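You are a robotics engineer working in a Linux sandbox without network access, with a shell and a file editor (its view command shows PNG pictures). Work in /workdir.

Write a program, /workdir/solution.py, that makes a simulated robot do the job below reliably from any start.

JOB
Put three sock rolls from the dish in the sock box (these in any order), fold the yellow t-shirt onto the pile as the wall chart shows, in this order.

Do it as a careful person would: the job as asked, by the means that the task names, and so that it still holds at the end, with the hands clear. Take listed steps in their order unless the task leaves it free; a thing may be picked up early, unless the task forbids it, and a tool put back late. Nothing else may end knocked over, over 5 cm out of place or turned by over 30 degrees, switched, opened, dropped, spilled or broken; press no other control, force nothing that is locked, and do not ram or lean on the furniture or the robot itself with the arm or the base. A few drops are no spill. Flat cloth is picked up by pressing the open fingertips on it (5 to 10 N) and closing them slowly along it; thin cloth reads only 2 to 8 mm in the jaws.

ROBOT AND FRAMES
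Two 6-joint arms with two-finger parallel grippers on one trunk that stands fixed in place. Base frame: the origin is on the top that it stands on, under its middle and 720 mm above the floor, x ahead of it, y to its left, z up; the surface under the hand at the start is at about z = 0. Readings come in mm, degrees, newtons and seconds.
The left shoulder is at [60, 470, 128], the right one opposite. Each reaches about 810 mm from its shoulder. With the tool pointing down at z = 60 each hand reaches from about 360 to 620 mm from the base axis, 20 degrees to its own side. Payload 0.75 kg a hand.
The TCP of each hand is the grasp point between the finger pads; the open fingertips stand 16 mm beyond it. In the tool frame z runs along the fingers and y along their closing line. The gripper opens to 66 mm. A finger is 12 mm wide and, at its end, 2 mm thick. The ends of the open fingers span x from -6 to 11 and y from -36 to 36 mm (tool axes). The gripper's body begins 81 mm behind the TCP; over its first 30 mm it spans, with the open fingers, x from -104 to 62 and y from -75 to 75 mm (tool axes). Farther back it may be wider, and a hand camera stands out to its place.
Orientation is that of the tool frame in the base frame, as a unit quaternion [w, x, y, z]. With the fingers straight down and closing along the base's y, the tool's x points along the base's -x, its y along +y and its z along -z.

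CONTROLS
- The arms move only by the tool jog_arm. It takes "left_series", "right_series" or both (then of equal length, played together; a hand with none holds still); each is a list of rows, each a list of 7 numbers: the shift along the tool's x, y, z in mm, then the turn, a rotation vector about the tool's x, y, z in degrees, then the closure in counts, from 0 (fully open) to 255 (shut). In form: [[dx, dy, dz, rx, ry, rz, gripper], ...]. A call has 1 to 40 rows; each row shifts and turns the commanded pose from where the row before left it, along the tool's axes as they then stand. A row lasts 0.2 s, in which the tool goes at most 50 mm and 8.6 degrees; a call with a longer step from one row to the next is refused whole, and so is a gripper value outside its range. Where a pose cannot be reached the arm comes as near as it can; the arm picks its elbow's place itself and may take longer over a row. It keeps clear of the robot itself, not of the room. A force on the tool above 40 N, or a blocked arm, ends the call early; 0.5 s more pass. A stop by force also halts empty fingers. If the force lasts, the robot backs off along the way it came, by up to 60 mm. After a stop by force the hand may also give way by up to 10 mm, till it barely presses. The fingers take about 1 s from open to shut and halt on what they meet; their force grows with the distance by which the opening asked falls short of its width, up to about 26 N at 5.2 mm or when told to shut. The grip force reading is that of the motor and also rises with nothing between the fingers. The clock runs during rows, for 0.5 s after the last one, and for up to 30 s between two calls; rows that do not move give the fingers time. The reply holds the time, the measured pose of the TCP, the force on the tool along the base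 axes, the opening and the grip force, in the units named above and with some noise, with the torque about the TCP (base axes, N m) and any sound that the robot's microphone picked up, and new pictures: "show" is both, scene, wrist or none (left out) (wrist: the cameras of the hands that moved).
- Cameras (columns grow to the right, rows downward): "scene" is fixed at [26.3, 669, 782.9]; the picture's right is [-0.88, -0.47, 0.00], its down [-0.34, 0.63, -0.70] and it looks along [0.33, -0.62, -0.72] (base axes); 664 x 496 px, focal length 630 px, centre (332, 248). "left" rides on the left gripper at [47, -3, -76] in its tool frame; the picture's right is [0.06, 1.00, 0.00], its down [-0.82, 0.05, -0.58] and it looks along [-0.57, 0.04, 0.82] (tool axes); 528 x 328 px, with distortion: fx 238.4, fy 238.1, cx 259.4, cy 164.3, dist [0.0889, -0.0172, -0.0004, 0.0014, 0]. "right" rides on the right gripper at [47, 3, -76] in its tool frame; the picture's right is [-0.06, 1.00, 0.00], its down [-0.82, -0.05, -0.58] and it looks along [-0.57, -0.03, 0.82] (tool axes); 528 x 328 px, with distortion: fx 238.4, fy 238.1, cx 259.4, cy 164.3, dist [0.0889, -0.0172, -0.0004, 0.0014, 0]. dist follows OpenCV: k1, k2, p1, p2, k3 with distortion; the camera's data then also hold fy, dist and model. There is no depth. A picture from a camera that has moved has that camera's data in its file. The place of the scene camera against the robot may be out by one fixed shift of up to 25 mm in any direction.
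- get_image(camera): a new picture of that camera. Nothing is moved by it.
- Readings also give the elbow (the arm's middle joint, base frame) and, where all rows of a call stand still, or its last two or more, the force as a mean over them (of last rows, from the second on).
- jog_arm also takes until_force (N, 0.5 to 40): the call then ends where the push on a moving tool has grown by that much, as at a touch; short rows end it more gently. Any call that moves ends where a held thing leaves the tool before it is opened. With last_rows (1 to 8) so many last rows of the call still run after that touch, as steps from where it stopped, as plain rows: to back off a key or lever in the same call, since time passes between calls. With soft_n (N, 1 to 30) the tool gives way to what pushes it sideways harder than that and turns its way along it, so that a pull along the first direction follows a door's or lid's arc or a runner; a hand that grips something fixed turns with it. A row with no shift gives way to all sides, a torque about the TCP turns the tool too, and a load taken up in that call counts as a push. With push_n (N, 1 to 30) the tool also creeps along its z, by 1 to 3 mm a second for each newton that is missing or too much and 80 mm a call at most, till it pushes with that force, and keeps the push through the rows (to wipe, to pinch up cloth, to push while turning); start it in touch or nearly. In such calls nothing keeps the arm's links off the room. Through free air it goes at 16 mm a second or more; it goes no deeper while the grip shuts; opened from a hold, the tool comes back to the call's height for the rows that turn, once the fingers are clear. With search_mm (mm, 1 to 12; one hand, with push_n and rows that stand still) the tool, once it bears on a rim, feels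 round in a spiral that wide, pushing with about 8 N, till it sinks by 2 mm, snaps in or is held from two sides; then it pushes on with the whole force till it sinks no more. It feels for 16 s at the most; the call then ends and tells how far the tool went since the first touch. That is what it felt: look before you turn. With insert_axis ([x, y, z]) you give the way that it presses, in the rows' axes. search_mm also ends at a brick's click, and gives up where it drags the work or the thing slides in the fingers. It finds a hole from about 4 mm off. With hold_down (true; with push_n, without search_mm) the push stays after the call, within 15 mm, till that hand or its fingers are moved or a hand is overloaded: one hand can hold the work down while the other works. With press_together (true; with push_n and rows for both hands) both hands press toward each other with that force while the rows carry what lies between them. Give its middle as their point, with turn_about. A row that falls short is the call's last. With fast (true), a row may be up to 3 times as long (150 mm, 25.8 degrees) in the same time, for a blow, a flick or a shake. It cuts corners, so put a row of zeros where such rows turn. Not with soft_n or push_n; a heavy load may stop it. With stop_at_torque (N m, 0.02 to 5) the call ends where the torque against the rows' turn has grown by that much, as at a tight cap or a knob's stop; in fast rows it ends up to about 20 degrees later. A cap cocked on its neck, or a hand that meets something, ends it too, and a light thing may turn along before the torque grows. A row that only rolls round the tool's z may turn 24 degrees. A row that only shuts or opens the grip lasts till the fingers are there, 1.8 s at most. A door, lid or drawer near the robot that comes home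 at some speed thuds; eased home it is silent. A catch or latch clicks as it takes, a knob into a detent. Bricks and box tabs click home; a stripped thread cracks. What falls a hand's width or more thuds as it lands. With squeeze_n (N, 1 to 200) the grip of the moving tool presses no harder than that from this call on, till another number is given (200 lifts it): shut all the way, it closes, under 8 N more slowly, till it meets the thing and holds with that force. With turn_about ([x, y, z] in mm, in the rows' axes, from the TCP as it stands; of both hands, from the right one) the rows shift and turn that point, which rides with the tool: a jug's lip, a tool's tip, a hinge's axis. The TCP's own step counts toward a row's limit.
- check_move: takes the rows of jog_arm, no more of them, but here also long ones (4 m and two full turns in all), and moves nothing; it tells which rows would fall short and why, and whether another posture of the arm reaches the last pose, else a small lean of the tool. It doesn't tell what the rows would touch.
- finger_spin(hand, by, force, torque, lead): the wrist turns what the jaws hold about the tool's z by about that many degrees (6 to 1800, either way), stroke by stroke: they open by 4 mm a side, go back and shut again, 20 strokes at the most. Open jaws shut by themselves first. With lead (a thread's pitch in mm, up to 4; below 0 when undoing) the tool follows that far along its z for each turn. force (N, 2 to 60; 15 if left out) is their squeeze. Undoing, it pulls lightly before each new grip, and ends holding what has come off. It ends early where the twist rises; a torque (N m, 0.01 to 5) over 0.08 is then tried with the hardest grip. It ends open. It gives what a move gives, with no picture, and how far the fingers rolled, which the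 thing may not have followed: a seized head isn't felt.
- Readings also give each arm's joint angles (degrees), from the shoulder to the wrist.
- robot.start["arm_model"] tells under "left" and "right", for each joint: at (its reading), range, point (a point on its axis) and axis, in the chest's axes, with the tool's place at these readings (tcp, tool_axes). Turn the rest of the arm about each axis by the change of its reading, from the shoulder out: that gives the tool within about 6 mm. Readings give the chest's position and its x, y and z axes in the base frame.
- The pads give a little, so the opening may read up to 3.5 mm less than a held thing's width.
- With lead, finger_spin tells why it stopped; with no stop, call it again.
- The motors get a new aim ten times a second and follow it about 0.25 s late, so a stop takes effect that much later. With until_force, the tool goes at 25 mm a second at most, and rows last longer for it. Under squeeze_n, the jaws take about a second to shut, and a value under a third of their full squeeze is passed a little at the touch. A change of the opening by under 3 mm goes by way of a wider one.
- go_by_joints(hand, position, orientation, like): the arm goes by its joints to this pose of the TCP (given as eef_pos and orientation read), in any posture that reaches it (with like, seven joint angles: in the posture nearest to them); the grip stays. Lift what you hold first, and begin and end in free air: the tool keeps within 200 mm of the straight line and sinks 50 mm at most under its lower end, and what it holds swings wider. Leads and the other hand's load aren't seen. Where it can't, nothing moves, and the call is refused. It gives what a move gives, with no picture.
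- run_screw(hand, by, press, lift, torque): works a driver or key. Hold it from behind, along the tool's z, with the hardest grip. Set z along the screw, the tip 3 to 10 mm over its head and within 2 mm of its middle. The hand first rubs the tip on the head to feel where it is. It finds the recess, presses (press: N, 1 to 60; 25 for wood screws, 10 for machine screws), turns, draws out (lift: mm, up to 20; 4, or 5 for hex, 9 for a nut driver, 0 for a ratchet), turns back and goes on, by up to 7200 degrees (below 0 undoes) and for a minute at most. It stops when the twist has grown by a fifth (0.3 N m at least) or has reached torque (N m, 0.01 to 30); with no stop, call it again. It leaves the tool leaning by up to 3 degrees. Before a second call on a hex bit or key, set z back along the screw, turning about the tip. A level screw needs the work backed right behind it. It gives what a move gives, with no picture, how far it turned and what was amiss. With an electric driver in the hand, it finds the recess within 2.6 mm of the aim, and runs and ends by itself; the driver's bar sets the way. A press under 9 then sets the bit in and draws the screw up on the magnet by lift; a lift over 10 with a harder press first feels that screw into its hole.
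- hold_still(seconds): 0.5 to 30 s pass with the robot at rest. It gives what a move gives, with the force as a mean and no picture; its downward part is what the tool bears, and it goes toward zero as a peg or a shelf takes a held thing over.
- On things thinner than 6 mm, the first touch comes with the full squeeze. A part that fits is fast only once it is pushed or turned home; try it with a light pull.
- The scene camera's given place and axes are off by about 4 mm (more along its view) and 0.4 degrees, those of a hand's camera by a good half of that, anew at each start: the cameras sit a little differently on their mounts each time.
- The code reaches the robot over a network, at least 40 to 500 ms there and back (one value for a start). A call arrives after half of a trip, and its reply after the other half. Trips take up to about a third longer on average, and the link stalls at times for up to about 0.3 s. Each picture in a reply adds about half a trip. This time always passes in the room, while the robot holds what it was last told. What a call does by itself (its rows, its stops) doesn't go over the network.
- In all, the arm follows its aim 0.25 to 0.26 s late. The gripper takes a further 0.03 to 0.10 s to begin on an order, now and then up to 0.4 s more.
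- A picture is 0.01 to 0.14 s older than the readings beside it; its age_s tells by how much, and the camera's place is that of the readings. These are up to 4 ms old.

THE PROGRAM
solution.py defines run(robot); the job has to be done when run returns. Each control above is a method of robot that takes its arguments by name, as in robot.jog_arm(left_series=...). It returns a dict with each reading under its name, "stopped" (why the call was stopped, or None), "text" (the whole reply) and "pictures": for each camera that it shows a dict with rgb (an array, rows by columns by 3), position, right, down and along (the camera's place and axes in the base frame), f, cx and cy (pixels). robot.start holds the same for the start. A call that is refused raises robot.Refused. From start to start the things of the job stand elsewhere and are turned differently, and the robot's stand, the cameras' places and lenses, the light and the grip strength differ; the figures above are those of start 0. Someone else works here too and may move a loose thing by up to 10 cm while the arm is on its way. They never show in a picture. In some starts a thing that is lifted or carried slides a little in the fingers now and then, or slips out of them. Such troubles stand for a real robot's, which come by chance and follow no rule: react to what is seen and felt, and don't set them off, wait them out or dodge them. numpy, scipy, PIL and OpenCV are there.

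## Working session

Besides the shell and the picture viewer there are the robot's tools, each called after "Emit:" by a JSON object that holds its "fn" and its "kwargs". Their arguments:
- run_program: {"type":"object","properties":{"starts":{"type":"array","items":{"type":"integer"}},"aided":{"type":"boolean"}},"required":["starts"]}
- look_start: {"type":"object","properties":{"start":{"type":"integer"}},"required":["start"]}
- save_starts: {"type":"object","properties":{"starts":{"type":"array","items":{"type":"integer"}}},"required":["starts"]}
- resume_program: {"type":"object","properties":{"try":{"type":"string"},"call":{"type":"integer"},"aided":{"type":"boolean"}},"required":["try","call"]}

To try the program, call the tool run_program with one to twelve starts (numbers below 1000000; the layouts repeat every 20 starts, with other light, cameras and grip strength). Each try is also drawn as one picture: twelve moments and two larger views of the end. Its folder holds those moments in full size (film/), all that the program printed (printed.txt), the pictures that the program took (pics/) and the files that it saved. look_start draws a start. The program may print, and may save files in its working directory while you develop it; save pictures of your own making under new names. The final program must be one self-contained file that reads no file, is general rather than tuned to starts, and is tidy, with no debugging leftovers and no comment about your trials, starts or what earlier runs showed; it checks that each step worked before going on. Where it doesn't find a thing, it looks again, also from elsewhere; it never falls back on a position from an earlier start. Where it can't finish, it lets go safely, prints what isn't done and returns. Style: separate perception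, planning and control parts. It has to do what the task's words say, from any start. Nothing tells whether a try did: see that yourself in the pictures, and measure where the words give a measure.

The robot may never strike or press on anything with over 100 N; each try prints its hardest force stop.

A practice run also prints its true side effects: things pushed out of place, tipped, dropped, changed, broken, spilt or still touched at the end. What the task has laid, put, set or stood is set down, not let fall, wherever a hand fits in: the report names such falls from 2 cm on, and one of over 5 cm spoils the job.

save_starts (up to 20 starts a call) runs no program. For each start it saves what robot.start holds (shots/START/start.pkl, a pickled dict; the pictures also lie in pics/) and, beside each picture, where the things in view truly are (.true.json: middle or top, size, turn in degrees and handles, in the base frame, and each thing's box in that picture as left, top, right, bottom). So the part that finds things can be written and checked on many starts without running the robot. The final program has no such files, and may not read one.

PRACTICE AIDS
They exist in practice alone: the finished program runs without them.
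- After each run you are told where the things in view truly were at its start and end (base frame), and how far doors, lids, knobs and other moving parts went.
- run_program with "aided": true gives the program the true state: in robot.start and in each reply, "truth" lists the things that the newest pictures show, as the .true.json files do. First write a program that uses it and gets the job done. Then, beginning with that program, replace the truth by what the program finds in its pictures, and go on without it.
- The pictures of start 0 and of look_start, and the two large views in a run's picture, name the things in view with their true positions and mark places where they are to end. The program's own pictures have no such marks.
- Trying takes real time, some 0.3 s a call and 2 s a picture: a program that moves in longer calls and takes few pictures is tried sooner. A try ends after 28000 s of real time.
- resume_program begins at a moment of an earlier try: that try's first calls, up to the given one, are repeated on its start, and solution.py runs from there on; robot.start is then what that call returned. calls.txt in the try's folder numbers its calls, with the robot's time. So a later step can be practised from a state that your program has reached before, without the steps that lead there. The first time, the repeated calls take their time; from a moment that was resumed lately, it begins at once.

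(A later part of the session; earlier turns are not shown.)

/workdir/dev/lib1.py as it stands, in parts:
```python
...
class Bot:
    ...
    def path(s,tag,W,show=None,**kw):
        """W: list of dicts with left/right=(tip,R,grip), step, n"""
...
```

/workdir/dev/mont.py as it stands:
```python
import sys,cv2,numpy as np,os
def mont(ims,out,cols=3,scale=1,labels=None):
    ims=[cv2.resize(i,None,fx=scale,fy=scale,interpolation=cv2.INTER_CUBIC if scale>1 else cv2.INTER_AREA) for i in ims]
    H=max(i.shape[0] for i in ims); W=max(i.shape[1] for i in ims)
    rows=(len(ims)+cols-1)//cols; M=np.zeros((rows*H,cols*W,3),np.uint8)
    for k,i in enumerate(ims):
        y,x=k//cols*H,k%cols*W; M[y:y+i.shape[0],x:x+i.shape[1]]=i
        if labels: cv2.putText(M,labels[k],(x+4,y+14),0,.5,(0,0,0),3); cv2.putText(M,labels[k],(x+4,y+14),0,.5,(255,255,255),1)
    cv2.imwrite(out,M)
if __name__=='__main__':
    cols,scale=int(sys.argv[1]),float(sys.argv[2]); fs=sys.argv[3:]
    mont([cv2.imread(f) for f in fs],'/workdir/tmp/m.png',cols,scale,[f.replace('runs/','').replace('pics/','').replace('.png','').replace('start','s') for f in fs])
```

```bash
cd /workdir; cat runs/040_*/printed.txt; SOL=/workdir/tmp/final_v10.py python3 dev/judge.py '040_*'; python3 - <<'E'
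import sys,glob,cv2
sys.path.insert(0,'dev')
from mont import mont
ds=sorted(glob.glob('runs/040_*'))
mont([cv2.imread(sorted(glob.glob(d+'/film/*.png'))[-1])[130:450] for d in ds],'tmp/m2.png',3,.9,[d[-4:] for d in ds])
E
```

```text
040s2448 197 t306 looks6 table L225 W183 fill0.98 stray6.7 lump8 col2 []
040s2448 225 t361 looks6 PILE  L221 W191 fill0.98 stray6.0 lump7 col2 yaw0 [ 3 -4  7  3] []
040s2469 271 t472 looks11 table L229 W183 fill0.97 stray7.5 lump17 col4 []
040s2469 299 t528 looks11 PILE  L225 W190 fill0.98 stray6.4 lump10 col2 yaw3 [2 4 9 4] []
040s2490 199 t315 looks6 table L219 W186 fill0.98 stray3.0 lump8 col-4 []
040s2490 228 t374 looks6 PILE  L217 W195 fill0.98 stray4.1 lump8 col0 yaw-2 [ 2 -5  9  6] []
040s2511 266 t499 looks11 table L212 W182 fill0.98 stray2.9 lump11 col2 []
040s2511 293 t560 looks11 PILE  L209 W195 fill0.98 stray4.3 lump9 col8 yaw2 [-4 -2 12  3] []
040s2532 338 t664 looks14 table L227 W178 fill0.97 stray12.3 lump10 col2 []
040s2532 366 t722 looks14 PILE  L215 W185 fill0.98 stray4.5 lump10 col-4 yaw2 [-1  0  2  5] []
040s2553 202 t344 looks6 table L227 W176 fill0.97 stray6.4 lump9 col-2 []
040s2553 232 t408 looks6 PILE  L220 W185 fill0.98 stray3.9 lump8 col-2 yaw1 [ 5 -1  5  1] []
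040s2574 198 t309 looks6 table L221 W188 fill0.97 stray6.9 lump10 col-10 []
040s2574 226 t364 looks6 PILE  L219 W188 fill0.98 stray5.8 lump8 col-10 yaw-0 [ 0 -1 -3 10] []
040s2595 204 t389 looks6 table L222 W183 fill0.97 stray8.4 lump10 col6 []
040s2595 234 t462 looks6 PILE  L221 W191 fill0.97 stray7.5 lump8 col6 yaw1 [10 -2  2  7] []
040s2616 270 t588 looks11 table L223 W182 fill0.98 stray4.9 lump14 col-4 []
040s2616 305 t684 looks11 PILE  L213 W188 fill0.99 stray8.2 lump8 col0 yaw1 [ 0 -2  7  5] []
040s2637 197 t303 looks6 table L226 W182 fill0.98 stray4.8 lump16 col-4 []
040s2637 225 t358 looks6 PILE  L226 W188 fill0.98 stray5.7 lump8 col-4 yaw3 [ 0  7 11  2] []
040s2658 242 t436 looks9 table L222 W203 fill0.97 stray6.1 lump8 col-18 ['its width is off']
040s2658 407 t798 looks18 table L219 W179 fill0.99 stray5.1 lump22 col4 []
040s2658 433 t857 looks18 PILE  L211 W185 fill0.99 stray5.9 lump7 col0 yaw1 [-6 -2  3  3] []
040s2679 196 t346 looks6 table L221 W179 fill0.99 stray4.6 lump13 col-6 []
040s2679 224 t409 looks6 PILE  L217 W189 fill0.98 stray6.1 lump6 col-8 yaw0 [-2  1  4  2] []
```

View /workdir/tmp/m.png

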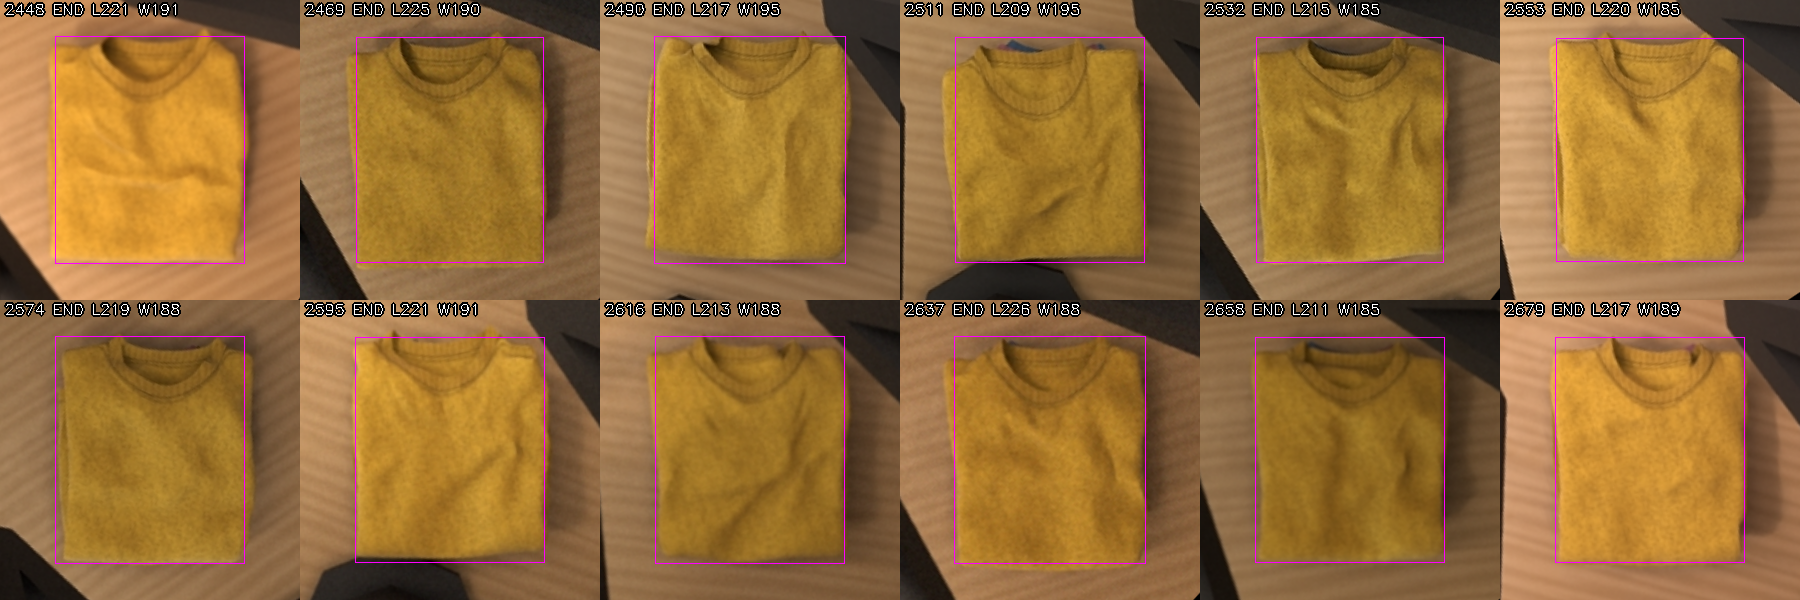

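View /workdir/tmp/m2.png

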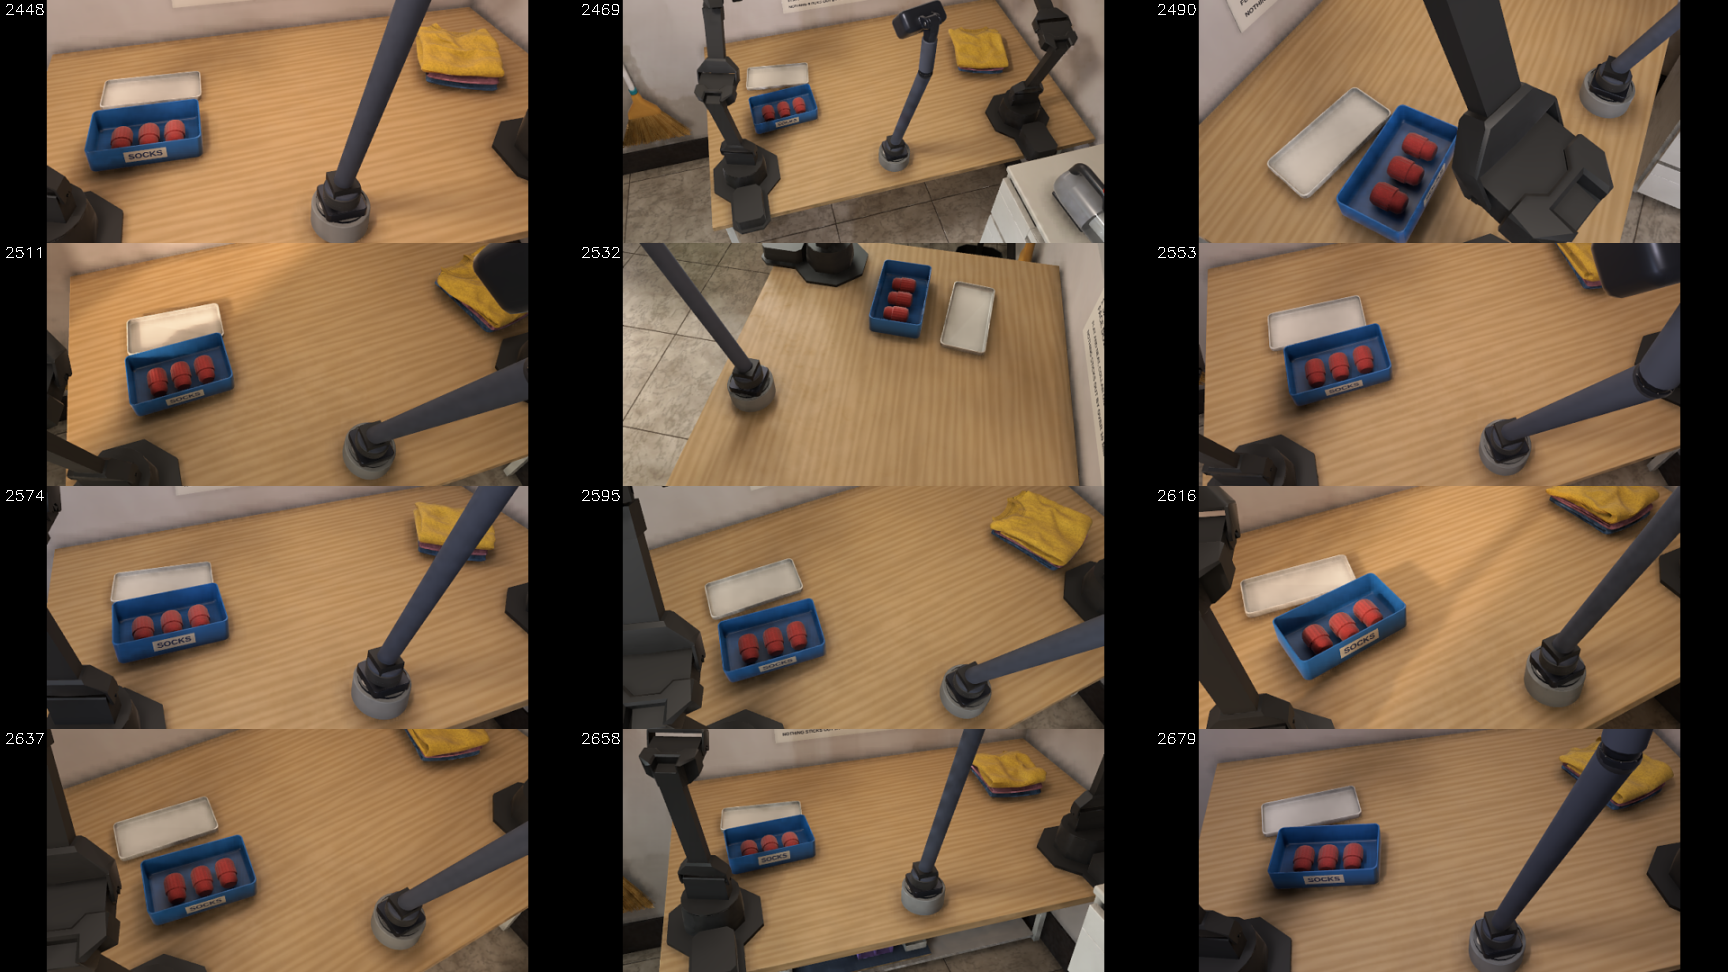

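Emit:
{"fn": "run_program", "kwargs": {"starts": [2700,2721,2742,2763,2784,2805,2826,2847,2871,2894,2915,2938]}}

```text
start 2700: the program ran to its end; ended at 577 s after 271 calls; force stops 0; side effects: none; picture: runs/041_start2700/film.png
truly, at the start (base frame, mm): sock roll middle [462.0, 398.0, 22.0], turned -106.0 degrees; sock roll middle [439.0, 255.0, 22.0], turned -92.0 degrees; sock roll middle [451.0, 327.0, 22.0], turned -99.0 degrees; small yellow t-shirt middle [288.0, -51.0, 32.0], its own corners (two of the hem, then the upper outer ends) [[209.0, -55.0, 1.0], [281.0, -47.0, 1.0], [337.0, -149.0, 1.0], [233.0, 26.0, 1.0]], the middle of its top edge [372.0, -73.0, 5.0], 21% lying open; folded pink t-shirt middle [382.0, -460.0, 31.0], turned -102.0 degrees; folded blue t-shirt middle [389.0, -473.0, 10.0], turned -105.0 degrees; dish middle [451.0, 327.0, 8.0], turned -99.0 degrees; sock box middle [284.0, 294.0, 28.0], turned -88.0 degrees
truly, at the end (base frame, mm): sock roll middle [281.0, 238.0, 22.0], turned -88.0 degrees; sock box top [284.0, 294.0, 4.0], turned -88.0 degrees; sock roll middle [280.0, 291.0, 22.0], turned -88.0 degrees; sock roll middle [279.0, 350.0, 22.0], turned -88.0 degrees; small yellow t-shirt middle [366.0, -460.0, 53.0], its own corners (two of the hem, then the upper outer ends) [[446.0, -412.0, 53.0], [413.0, -511.0, 53.0], [377.0, -481.0, 51.0], [399.0, -412.0, 58.0]], the middle of its top edge [486.0, -475.0, 43.0], 31% lying open; folded pink t-shirt middle [382.0, -461.0, 31.0], turned -102.0 degrees; folded blue t-shirt middle [389.0, -473.0, 10.0], turned -105.0 degrees

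start 2721: the program ran to its end; ended at 659 s after 288 calls; force stops 0; side effects: none; picture: runs/041_start2721/film.png
truly, at the start (base frame, mm): sock roll middle [456.0, 254.0, 22.0], turned -73.0 degrees; sock box top [271.0, 333.0, 4.0], turned -93.0 degrees; sock roll middle [432.0, 396.0, 22.0], turned -87.0 degrees; sock roll middle [444.0, 325.0, 22.0], turned -80.0 degrees; small yellow t-shirt middle [288.0, -51.0, 32.0], its own corners (two of the hem, then the upper outer ends) [[209.0, -55.0, 1.0], [281.0, -47.0, 1.0], [337.0, -149.0, 1.0], [233.0, 26.0, 1.0]], the middle of its top edge [372.0, -73.0, 5.0], 21% lying open; folded pink t-shirt middle [399.0, -445.0, 31.0], turned -72.0 degrees; folded blue t-shirt middle [412.0, -445.0, 10.0], turned -75.0 degrees; sock box middle [271.0, 333.0, 28.0], turned -93.0 degrees; dish middle [444.0, 325.0, 8.0], turned -80.0 degrees
truly, at the end (base frame, mm): sock roll middle [265.0, 278.0, 22.0], turned -93.0 degrees; sock box top [272.0, 333.0, 4.0], turned -93.0 degrees; sock roll middle [268.0, 335.0, 22.0], turned -92.0 degrees; sock roll middle [271.0, 389.0, 22.0], turned -93.0 degrees; small yellow t-shirt middle [385.0, -441.0, 54.0], its own corners (two of the hem, then the upper outer ends) [[443.0, -385.0, 47.0], [446.0, -450.0, 50.0], [439.0, -486.0, 51.0], [381.0, -376.0, 58.0]], the middle of its top edge [497.0, -414.0, 43.0], 30% lying open; folded pink t-shirt middle [399.0, -445.0, 31.0], turned -72.0 degrees; folded blue t-shirt middle [412.0, -445.0, 10.0], turned -75.0 degrees

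start 2742: the program ran to its end; ended at 364 s after 192 calls; force stops 0; side effects: small tee is still touched; picture: runs/041_start2742/film.png
truly, at the start (base frame, mm): sock roll middle [430.0, 243.0, 22.0], turned -92.0 degrees; sock box top [285.0, 340.0, 4.0], turned -90.0 degrees; sock roll middle [442.0, 314.0, 22.0], turned -99.0 degrees; sock roll middle [454.0, 385.0, 22.0], turned -106.0 degrees; small yellow t-shirt middle [282.0, -69.0, 32.0], its own corners (two of the hem, then the upper outer ends) [[361.0, -65.0, 1.0], [289.0, -73.0, 1.0], [233.0, 29.0, 1.0], [337.0, -146.0, 1.0]], the middle of its top edge [198.0, -47.0, 5.0], 20% lying open; folded pink t-shirt middle [282.0, -434.0, 31.0], turned -93.0 degrees; folded blue t-shirt middle [287.0, -448.0, 10.0], turned -97.0 degrees; sock box middle [285.0, 340.0, 28.0], turned -90.0 degrees; dish middle [442.0, 314.0, 8.0], turned -99.0 degrees
truly, at the end (base frame, mm): sock roll middle [280.0, 283.0, 22.0], turned -89.0 degrees; sock box top [285.0, 340.0, 4.0], turned -90.0 degrees; sock roll middle [280.0, 339.0, 22.0], turned -90.0 degrees; sock roll middle [279.0, 392.0, 22.0], turned -90.0 degrees; small yellow t-shirt middle [272.0, -431.0, 55.0], its own corners (two of the hem, then the upper outer ends) [[338.0, -408.0, 47.0], [332.0, -453.0, 54.0], [288.0, -500.0, 54.0], [301.0, -412.0, 57.0]], the middle of its top edge [385.0, -443.0, 43.0], 29% lying open; folded pink t-shirt middle [282.0, -434.0, 31.0], turned -93.0 degrees; folded blue t-shirt middle [287.0, -448.0, 10.0], turned -97.0 degrees

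start 2763: the program ran to its end; ended at 658 s after 273 calls; force stops 0; side effects: none; picture: runs/041_start2763/film.png
truly, at the start (base frame, mm): sock roll middle [466.0, 246.0, 22.0], turned -82.0 degrees; sock box top [277.0, 336.0, 4.0], turned -96.0 degrees; sock roll middle [463.0, 390.0, 22.0], turned -96.0 degrees; sock roll middle [464.0, 318.0, 22.0], turned -89.0 degrees; small yellow t-shirt middle [288.0, -51.0, 32.0], its own corners (two of the hem, then the upper outer ends) [[209.0, -55.0, 1.0], [281.0, -47.0, 1.0], [337.0, -149.0, 1.0], [233.0, 26.0, 1.0]], the middle of its top edge [372.0, -73.0, 5.0], 21% lying open; folded pink t-shirt middle [420.0, -439.0, 31.0], turned -95.0 degrees; folded blue t-shirt middle [430.0, -453.0, 10.0], turned -98.0 degrees; sock box middle [277.0, 336.0, 28.0], turned -96.0 degrees; dish middle [464.0, 318.0, 8.0], turned -89.0 degrees
truly, at the end (base frame, mm): sock roll middle [266.0, 283.0, 22.0], turned -95.0 degrees; sock box top [277.0, 336.0, 4.0], turned -96.0 degrees; sock roll middle [271.0, 338.0, 22.0], turned -96.0 degrees; sock roll middle [276.0, 393.0, 22.0], turned -95.0 degrees; small yellow t-shirt middle [404.0, -440.0, 54.0], its own corners (two of the hem, then the upper outer ends) [[477.0, -420.0, 48.0], [452.0, -462.0, 54.0], [433.0, -527.0, 53.0], [449.0, -462.0, 65.0]], the middle of its top edge [521.0, -444.0, 43.0], 29% lying open; folded pink t-shirt middle [420.0, -439.0, 31.0], turned -95.0 degrees; folded blue t-shirt middle [430.0, -453.0, 10.0], turned -98.0 degrees

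start 2784: the program ran to its end; ended at 673 s after 270 calls; force stops 0; side effects: none; picture: runs/041_start2784/film.png
truly, at the start (base frame, mm): sock roll middle [455.0, 398.0, 22.0], turned -90.0 degrees; sock box top [272.0, 305.0, 4.0], turned -75.0 degrees; sock roll middle [464.0, 327.0, 22.0], turned -83.0 degrees; sock roll middle [473.0, 256.0, 22.0], turned -76.0 degrees; small yellow t-shirt middle [288.0, -51.0, 32.0], its own corners (two of the hem, then the upper outer ends) [[209.0, -55.0, 1.0], [281.0, -47.0, 1.0], [337.0, -149.0, 1.0], [233.0, 26.0, 1.0]], the middle of its top edge [372.0, -73.0, 5.0], 21% lying open; folded pink t-shirt middle [357.0, -435.0, 31.0], turned -104.0 degrees; folded blue t-shirt middle [365.0, -447.0, 10.0], turned -107.0 degrees; sock box middle [272.0, 305.0, 28.0], turned -75.0 degrees; dish middle [464.0, 327.0, 8.0], turned -83.0 degrees
truly, at the end (base frame, mm): sock roll middle [281.0, 250.0, 22.0], turned -76.0 degrees; sock box top [272.0, 305.0, 4.0], turned -75.0 degrees; sock roll middle [269.0, 303.0, 22.0], turned -76.0 degrees; sock roll middle [256.0, 357.0, 22.0], turned -75.0 degrees; small yellow t-shirt middle [350.0, -435.0, 53.0], its own corners (two of the hem, then the upper outer ends) [[429.0, -416.0, 48.0], [397.0, -474.0, 53.0], [366.0, -524.0, 57.0], [377.0, -480.0, 61.0]], the middle of its top edge [463.0, -455.0, 43.0], 30% lying open; folded pink t-shirt middle [357.0, -435.0, 31.0], turned -104.0 degrees; folded blue t-shirt middle [365.0, -447.0, 10.0], turned -107.0 degrees

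start 2805: the program ran to its end; ended at 402 s after 193 calls; force stops 0; side effects: none; picture: runs/041_start2805/film.png
truly, at the start (base frame, mm): sock roll middle [448.0, 243.0, 22.0], turned -82.0 degrees; sock box top [274.0, 333.0, 4.0], turned -86.0 degrees; sock roll middle [447.0, 315.0, 22.0], turned -89.0 degrees; sock roll middle [446.0, 387.0, 22.0], turned -96.0 degrees; small yellow t-shirt middle [282.0, -69.0, 32.0], its own corners (two of the hem, then the upper outer ends) [[361.0, -65.0, 1.0], [289.0, -73.0, 1.0], [233.0, 29.0, 1.0], [337.0, -146.0, 1.0]], the middle of its top edge [198.0, -47.0, 5.0], 20% lying open; folded pink t-shirt middle [374.0, -440.0, 31.0], turned -91.0 degrees; folded blue t-shirt middle [384.0, -450.0, 10.0], turned -94.0 degrees; sock box middle [274.0, 333.0, 28.0], turned -86.0 degrees; dish middle [447.0, 315.0, 8.0], turned -89.0 degrees
truly, at the end (base frame, mm): sock roll middle [272.0, 278.0, 22.0], turned -86.0 degrees; sock box top [274.0, 333.0, 4.0], turned -86.0 degrees; sock roll middle [269.0, 334.0, 22.0], turned -85.0 degrees; sock roll middle [265.0, 388.0, 22.0], turned -86.0 degrees; small yellow t-shirt middle [363.0, -447.0, 54.0], its own corners (two of the hem, then the upper outer ends) [[440.0, -396.0, 47.0], [419.0, -454.0, 50.0], [405.0, -540.0, 40.0], [410.0, -486.0, 63.0]], the middle of its top edge [479.0, -431.0, 43.0], 29% lying open; folded pink t-shirt middle [374.0, -440.0, 31.0], turned -91.0 degrees; folded blue t-shirt middle [384.0, -450.0, 10.0], turned -94.0 degrees

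start 2826: the program ran to its end; ended at 618 s after 278 calls; force stops 0; side effects: none; picture: runs/041_start2826/film.png
truly, at the start (base frame, mm): sock roll middle [442.0, 262.0, 22.0], turned -93.0 degrees; sock box top [285.0, 340.0, 4.0], turned -90.0 degrees; sock roll middle [454.0, 333.0, 22.0], turned -100.0 degrees; sock roll middle [467.0, 404.0, 22.0], turned -107.0 degrees; small yellow t-shirt middle [288.0, -51.0, 32.0], its own corners (two of the hem, then the upper outer ends) [[209.0, -55.0, 1.0], [281.0, -47.0, 1.0], [337.0, -149.0, 1.0], [233.0, 26.0, 1.0]], the middle of its top edge [372.0, -73.0, 5.0], 21% lying open; folded pink t-shirt middle [431.0, -452.0, 31.0], turned -83.0 degrees; folded blue t-shirt middle [444.0, -454.0, 10.0], turned -85.0 degrees; sock box middle [285.0, 340.0, 28.0], turned -90.0 degrees; dish middle [454.0, 333.0, 8.0], turned -100.0 degrees
truly, at the end (base frame, mm): sock roll middle [280.0, 282.0, 22.0], turned -90.0 degrees; sock box top [285.0, 340.0, 4.0], turned -90.0 degrees; sock roll middle [280.0, 335.0, 22.0], turned -90.0 degrees; sock roll middle [281.0, 392.0, 22.0], turned -90.0 degrees; small yellow t-shirt middle [421.0, -458.0, 54.0], its own corners (two of the hem, then the upper outer ends) [[487.0, -397.0, 48.0], [472.0, -463.0, 53.0], [440.0, -491.0, 56.0], [444.0, -469.0, 64.0]], the middle of its top edge [525.0, -443.0, 43.0], 28% lying open; folded pink t-shirt middle [431.0, -452.0, 31.0], turned -83.0 degrees; folded blue t-shirt middle [444.0, -454.0, 10.0], turned -85.0 degrees

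start 2847: the program ran to its end; ended at 382 s after 203 calls; force stops 0; side effects: none; picture: runs/041_start2847/film.png
truly, at the start (base frame, mm): sock roll middle [454.0, 394.0, 22.0], turned -107.0 degrees; sock box top [270.0, 338.0, 4.0], turned -93.0 degrees; sock roll middle [430.0, 252.0, 22.0], turned -93.0 degrees; sock roll middle [442.0, 323.0, 22.0], turned -100.0 degrees; small yellow t-shirt middle [282.0, -69.0, 32.0], its own corners (two of the hem, then the upper outer ends) [[361.0, -65.0, 1.0], [289.0, -73.0, 1.0], [233.0, 29.0, 1.0], [337.0, -146.0, 1.0]], the middle of its top edge [198.0, -47.0, 5.0], 20% lying open; folded pink t-shirt middle [382.0, -448.0, 31.0], turned -102.0 degrees; folded blue t-shirt middle [390.0, -461.0, 10.0], turned -105.0 degrees; sock box middle [270.0, 338.0, 28.0], turned -93.0 degrees; dish middle [442.0, 323.0, 8.0], turned -100.0 degrees
truly, at the end (base frame, mm): sock roll middle [265.0, 282.0, 22.0], turned -93.0 degrees; sock box top [272.0, 337.0, 4.0], turned -93.0 degrees; sock roll middle [271.0, 338.0, 22.0], turned -92.0 degrees; sock roll middle [274.0, 391.0, 22.0], turned -93.0 degrees; small yellow t-shirt middle [370.0, -448.0, 55.0], its own corners (two of the hem, then the upper outer ends) [[430.0, -436.0, 50.0], [416.0, -487.0, 54.0], [384.0, -507.0, 56.0], [404.0, -428.0, 51.0]], the middle of its top edge [481.0, -492.0, 43.0], 30% lying open; folded pink t-shirt middle [382.0, -448.0, 31.0], turned -102.0 degrees; folded blue t-shirt middle [390.0, -461.0, 10.0], turned -105.0 degrees

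start 2871: the program ran to its end; ended at 511 s after 230 calls; force stops 0; side effects: none; picture: runs/041_start2871/film.png
truly, at the start (base frame, mm): sock roll middle [429.0, 328.0, 22.0], turned -93.0 degrees; sock box top [285.0, 333.0, 4.0], turned -88.0 degrees; sock roll middle [425.0, 257.0, 22.0], turned -86.0 degrees; sock roll middle [432.0, 400.0, 22.0], turned -100.0 degrees; small yellow t-shirt middle [288.0, -51.0, 32.0], its own corners (two of the hem, then the upper outer ends) [[209.0, -55.0, 1.0], [281.0, -47.0, 1.0], [337.0, -149.0, 1.0], [233.0, 26.0, 1.0]], the middle of its top edge [372.0, -73.0, 5.0], 21% lying open; folded pink t-shirt middle [301.0, -461.0, 31.0], turned -76.0 degrees; folded blue t-shirt middle [314.0, -460.0, 10.0], turned -79.0 degrees; sock box middle [285.0, 333.0, 28.0], turned -88.0 degrees; dish middle [429.0, 328.0, 8.0], turned -93.0 degrees
truly, at the end (base frame, mm): sock roll middle [281.0, 279.0, 22.0], turned -89.0 degrees; sock box top [286.0, 333.0, 4.0], turned -88.0 degrees; sock roll middle [283.0, 335.0, 22.0], turned -88.0 degrees; sock roll middle [282.0, 388.0, 22.0], turned -88.0 degrees; small yellow t-shirt middle [297.0, -467.0, 54.0], its own corners (two of the hem, then the upper outer ends) [[360.0, -402.0, 48.0], [361.0, -469.0, 54.0], [334.0, -525.0, 55.0], [338.0, -439.0, 47.0]], the middle of its top edge [407.0, -457.0, 43.0], 30% lying open; folded pink t-shirt middle [301.0, -461.0, 31.0], turned -76.0 degrees; folded blue t-shirt middle [314.0, -460.0, 10.0], turned -79.0 degrees

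start 2894: the program ran to its end; ended at 405 s after 195 calls; force stops 0; side effects: none; picture: runs/041_start2894/film.png
truly, at the start (base frame, mm): sock roll middle [450.0, 327.0, 22.0], turned -97.0 degrees; sock box top [289.0, 328.0, 4.0], turned -91.0 degrees; sock roll middle [442.0, 255.0, 22.0], turned -90.0 degrees; sock roll middle [459.0, 398.0, 22.0], turned -104.0 degrees; small yellow t-shirt middle [282.0, -69.0, 32.0], its own corners (two of the hem, then the upper outer ends) [[361.0, -65.0, 1.0], [289.0, -73.0, 1.0], [233.0, 29.0, 1.0], [337.0, -146.0, 1.0]], the middle of its top edge [198.0, -47.0, 5.0], 20% lying open; folded pink t-shirt middle [402.0, -434.0, 31.0], turned -121.0 degrees; folded blue t-shirt middle [405.0, -442.0, 10.0], turned -123.0 degrees; sock box middle [289.0, 328.0, 28.0], turned -91.0 degrees; dish middle [450.0, 327.0, 8.0], turned -97.0 degrees
truly, at the end (base frame, mm): sock roll middle [283.0, 275.0, 22.0], turned -90.0 degrees; sock box top [289.0, 328.0, 4.0], turned -91.0 degrees; sock roll middle [283.0, 328.0, 22.0], turned -91.0 degrees; sock roll middle [283.0, 382.0, 22.0], turned -91.0 degrees; small yellow t-shirt middle [397.0, -431.0, 55.0], its own corners (two of the hem, then the upper outer ends) [[487.0, -430.0, 54.0], [420.0, -488.0, 55.0], [371.0, -465.0, 50.0], [452.0, -401.0, 50.0]], the middle of its top edge [489.0, -494.0, 43.0], 30% lying open; folded pink t-shirt middle [402.0, -434.0, 31.0], turned -121.0 degrees; folded blue t-shirt middle [405.0, -442.0, 10.0], turned -123.0 degrees

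start 2915: the program ran to its end; ended at 405 s after 196 calls; force stops 0; side effects: none; picture: runs/041_start2915/film.png
truly, at the start (base frame, mm): sock roll middle [452.0, 256.0, 22.0], turned -85.0 degrees; sock box top [284.0, 330.0, 4.0], turned -97.0 degrees; sock roll middle [457.0, 400.0, 22.0], turned -99.0 degrees; sock roll middle [454.0, 328.0, 22.0], turned -92.0 degrees; small yellow t-shirt middle [282.0, -69.0, 32.0], its own corners (two of the hem, then the upper outer ends) [[361.0, -65.0, 1.0], [289.0, -73.0, 1.0], [233.0, 29.0, 1.0], [337.0, -146.0, 1.0]], the middle of its top edge [198.0, -47.0, 5.0], 20% lying open; folded pink t-shirt middle [295.0, -441.0, 31.0], turned -68.0 degrees; folded blue t-shirt middle [308.0, -444.0, 10.0], turned -70.0 degrees; sock box middle [284.0, 330.0, 28.0], turned -97.0 degrees; dish middle [454.0, 328.0, 8.0], turned -92.0 degrees
truly, at the end (base frame, mm): sock roll middle [274.0, 273.0, 22.0], turned -96.0 degrees; sock box top [284.0, 330.0, 4.0], turned -97.0 degrees; sock roll middle [280.0, 328.0, 22.0], turned -97.0 degrees; sock roll middle [287.0, 382.0, 22.0], turned -97.0 degrees; small yellow t-shirt middle [295.0, -448.0, 55.0], its own corners (two of the hem, then the upper outer ends) [[341.0, -387.0, 50.0], [352.0, -430.0, 57.0], [325.0, -513.0, 55.0], [316.0, -388.0, 53.0]], the middle of its top edge [410.0, -410.0, 40.0], 30% lying open; folded pink t-shirt middle [295.0, -441.0, 31.0], turned -68.0 degrees; folded blue t-shirt middle [308.0, -444.0, 10.0], turned -70.0 degrees

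start 2938: the program ran to its end; ended at 617 s after 267 calls; force stops 0; side effects: none; picture: runs/041_start2938/film.png
truly, at the start (base frame, mm): sock roll middle [431.0, 331.0, 22.0], turned -95.0 degrees; sock box top [274.0, 325.0, 4.0], turned -86.0 degrees; sock roll middle [425.0, 259.0, 22.0], turned -88.0 degrees; sock roll middle [437.0, 403.0, 22.0], turned -102.0 degrees; small yellow t-shirt middle [288.0, -51.0, 32.0], its own corners (two of the hem, then the upper outer ends) [[209.0, -55.0, 1.0], [281.0, -47.0, 1.0], [337.0, -149.0, 1.0], [233.0, 26.0, 1.0]], the middle of its top edge [372.0, -73.0, 5.0], 21% lying open; folded pink t-shirt middle [440.0, -449.0, 31.0], turned -94.0 degrees; folded blue t-shirt middle [449.0, -461.0, 10.0], turned -96.0 degrees; sock box middle [274.0, 325.0, 28.0], turned -86.0 degrees; dish middle [431.0, 331.0, 8.0], turned -95.0 degrees
truly, at the end (base frame, mm): sock roll middle [274.0, 267.0, 22.0], turned -86.0 degrees; sock box top [274.0, 325.0, 4.0], turned -86.0 degrees; sock roll middle [270.0, 323.0, 22.0], turned -86.0 degrees; sock roll middle [268.0, 374.0, 22.0], turned -86.0 degrees; small yellow t-shirt middle [433.0, -455.0, 54.0], its own corners (two of the hem, then the upper outer ends) [[499.0, -407.0, 51.0], [484.0, -499.0, 52.0], [468.0, -506.0, 51.0], [456.0, -374.0, 52.0]], the middle of its top edge [550.0, -462.0, 44.0], 31% lying open; folded pink t-shirt middle [440.0, -449.0, 31.0], turned -94.0 degrees; folded blue t-shirt middle [449.0, -461.0, 10.0], turned -96.0 degrees
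```

```bash
cd /workdir && cmp solution.py tmp/final_v10.py && SOL=/workdir/tmp/final_v10.py timeout 550 python3 dev/judge.py '041_*'
```

```text
041s2700 266 t477 looks11 table L221 W196 fill0.97 stray5.0 lump20 col-4 []
041s2700 310 t574 looks11 PILE  L225 W199 fill0.98 stray3.8 lump9 col4 yaw3 [ 3  5  8 13] []
041s2721 294 t571 looks13 table L228 W173 fill0.99 stray6.5 lump11 col6 []
041s2721 330 t655 looks13 PILE  L222 W187 fill0.99 stray7.3 lump8 col-2 yaw-1 [ 1  2 10  1] []
041s2742 196 t305 looks6 table L224 W184 fill0.96 stray12.0 lump7 col10 []
041s2742 225 t361 looks6 PILE  L219 W187 fill0.97 stray8.1 lump10 col0 yaw-5 [ 1 -3 13  2] []
041s2763 270 t543 looks11 table L231 W190 fill0.97 stray7.4 lump14 col8 []
041s2763 316 t653 looks11 PILE  L225 W191 fill0.98 stray6.7 lump9 col4 yaw2 [3 5 4 4] []
041s2784 267 t558 looks11 table L226 W183 fill0.98 stray7.1 lump16 col2 []
041s2784 311 t668 looks11 PILE  L220 W192 fill0.97 stray6.3 lump10 col-8 yaw2 [ 4 -2  7  3] []
041s2805 197 t336 looks6 table L223 W183 fill0.99 stray8.6 lump16 col10 []
041s2805 227 t398 looks6 PILE  L223 W190 fill0.97 stray6.5 lump10 col12 yaw3 [ 7 -1  3  5] []
041s2826 265 t490 looks11 table L222 W180 fill0.97 stray5.5 lump13 col0 []
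041s2826 318 t615 looks11 PILE  L218 W187 fill0.96 stray5.2 lump10 col0 yaw2 [ 2 -1 -1  6] []
041s2847 198 t305 looks6 table L226 W187 fill0.95 stray7.1 lump10 col-8 []
041s2847 236 t379 looks6 PILE  L217 W191 fill0.97 stray3.5 lump8 col-6 yaw-0 [-2 -1  4  6] []
041s2871 240 t444 looks9 table L217 W189 fill0.98 stray5.3 lump11 col-14 []
041s2871 267 t506 looks9 PILE  L215 W195 fill0.97 stray4.9 lump7 col-12 yaw-2 [ 5 -6  4 12] []
041s2894 202 t342 looks6 table L220 W185 fill0.98 stray5.1 lump18 col-2 []
041s2894 230 t401 looks6 PILE  L218 W192 fill0.98 stray6.6 lump6 col-6 yaw-2 [ 8 -8  5  6] []
041s2915 200 t336 looks6 table L223 W181 fill0.98 stray3.8 lump16 col-14 []
041s2915 230 t401 looks6 PILE  L222 W187 fill0.98 stray5.7 lump7 col-8 yaw1 [13 -6 -2  6] []
041s2938 272 t528 looks11 table L228 W186 fill0.97 stray3.5 lump10 col-2 []
041s2938 308 t613 looks11 PILE  L224 W194 fill0.97 stray7.2 lump8 col6 yaw-1 [10 -2  2 13] []
```

```bash
cd /workdir && for d in runs/041_*; do echo "== $d"; cat $d/printed.txt; done; ls runs/041_start2742; grep -n "def aim_on" -A32 solution.py; grep -n "def flaws_on_pile" -A30 solution.py
```

```text
== runs/041_start2700
== runs/041_start2721
== runs/041_start2742
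== runs/041_start2763
== runs/041_start2784
== runs/041_start2805
== runs/041_start2826
== runs/041_start2847
== runs/041_start2871
== runs/041_start2894
== runs/041_start2915
== runs/041_start2938
calls.txt
film
film.png
pics
printed.txt
solution.py
877:def aim_on(pile):
878-    """The frame toward which to draw folded cloth, since it trails and swings a little behind the hand."""
879-    off_the_arm = np.clip(240 - length(pile.origin - at_height(Arm(-1).shoulder)), 0, 6)
880-    return Frame(pile.ahead().point(off_the_arm, -6), pile.ahead().yaw - 2)
881-
882-
883-def dragging_path(goal, hold):
884-    """The (point, tilt) of the hand that draws folded cloth onto the pile by a hold on its right side.
885-
886-    It comes along the line through the cloth's middle and the hold, so that the cloth does not swing round,
887-    and high over the pile's edge, so that the cloth does not take the top shirt along.
888-    """
889-    end, back = goal.point(*hold), goal.across - goal.along * (hold[0] + 2) / 100
890-    return [(end + to_go * back + z * UP, tilt) for to_go, z, tilt in
891-            ((265, 82, CURL), (225, 104, CURL), (160, 118, CURL), (110, 136, CURL), (70, 132, CURL),
892-             (38, 106, CURL / 3), (16, 80, 25), (0, 66, 25))]
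893-
894-
895-def as_stacked(packet):
896-    """A folded shirt as it will be once the pull onto the pile has drawn it wider and evened it."""
897-    return packet._replace(length=packet.length - 3, width=packet.width + 8, stray=packet.stray - 3)
898-
899-
900-def flaws_of(packet, pile):
901-    """What keeps a folded shirt from being neat and of the pile's size."""
902-    flaws = {"its length is off": abs(packet.length - pile.length) > SIZE_LIMIT,
903-             "its width is off": abs(packet.width - pile.width) > SIZE_LIMIT,
904-             "it is not square": packet.fill < 0.92,
905-             "something sticks out": packet.stray > STRAY_LIMIT,
906-             "its collar is not in the middle on top": abs(packet.collar) > 22}
907-    return [flaw for flaw, found in flaws.items() if found]
908-
909-
910:def flaws_on_pile(packet, pile):
911-    """The same, and what keeps it from lying smooth and flush on the pile."""
912-    outline = np.array(pile.frame.local(packet.outline))
913-    overhangs = np.array([outline.max(1), -outline.min(1)]) - [pile.length / 2, pile.width / 2]
914-    flaws = {"it is not smooth": packet.lump > LUMP_LIMIT,
915-             "it lies askew": abs(wrap(packet.frame.yaw - pile.frame.yaw)) > 9,
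916-             "it is off the pile's edges": np.abs(overhangs).max() > SIZE_LIMIT or packet.bare > 3500}
917-    return flaws_of(packet, pile) + [flaw for flaw, found in flaws.items() if found]
918-
919-
920-# ---------------------------------------------------------------------------
921-# Control
922-# ---------------------------------------------------------------------------
923-
924-WIDE = 66.0  # the jaws' full opening
925-PRESS = 11.0  # the force reading, friction included, with which fingertips press on cloth
926-SAFE_HEIGHT = 170.0
927-ROW_SHIFT, ROW_TURN, ROWS_PER_CALL = 49.5, 8.5, 40
928-
929-Sample = namedtuple("Sample", "joints gap touching")
930-
931-
932-class StepFailed(Exception):
933-    """A step did not have its effect; the job looks again and carries on from what it sees."""
934-
935-
936-def standoff(arm, pose):
937-    """A pose above another one and a little toward the arm's own side."""
938-    inward = np.clip(200 - arm.side * pose.tip[1], 0, 90)
939-    return arm.pose(at_height(pose.tip, SAFE_HEIGHT) + [0, arm.side * inward, 0], *attitude_of(pose))
940-
```

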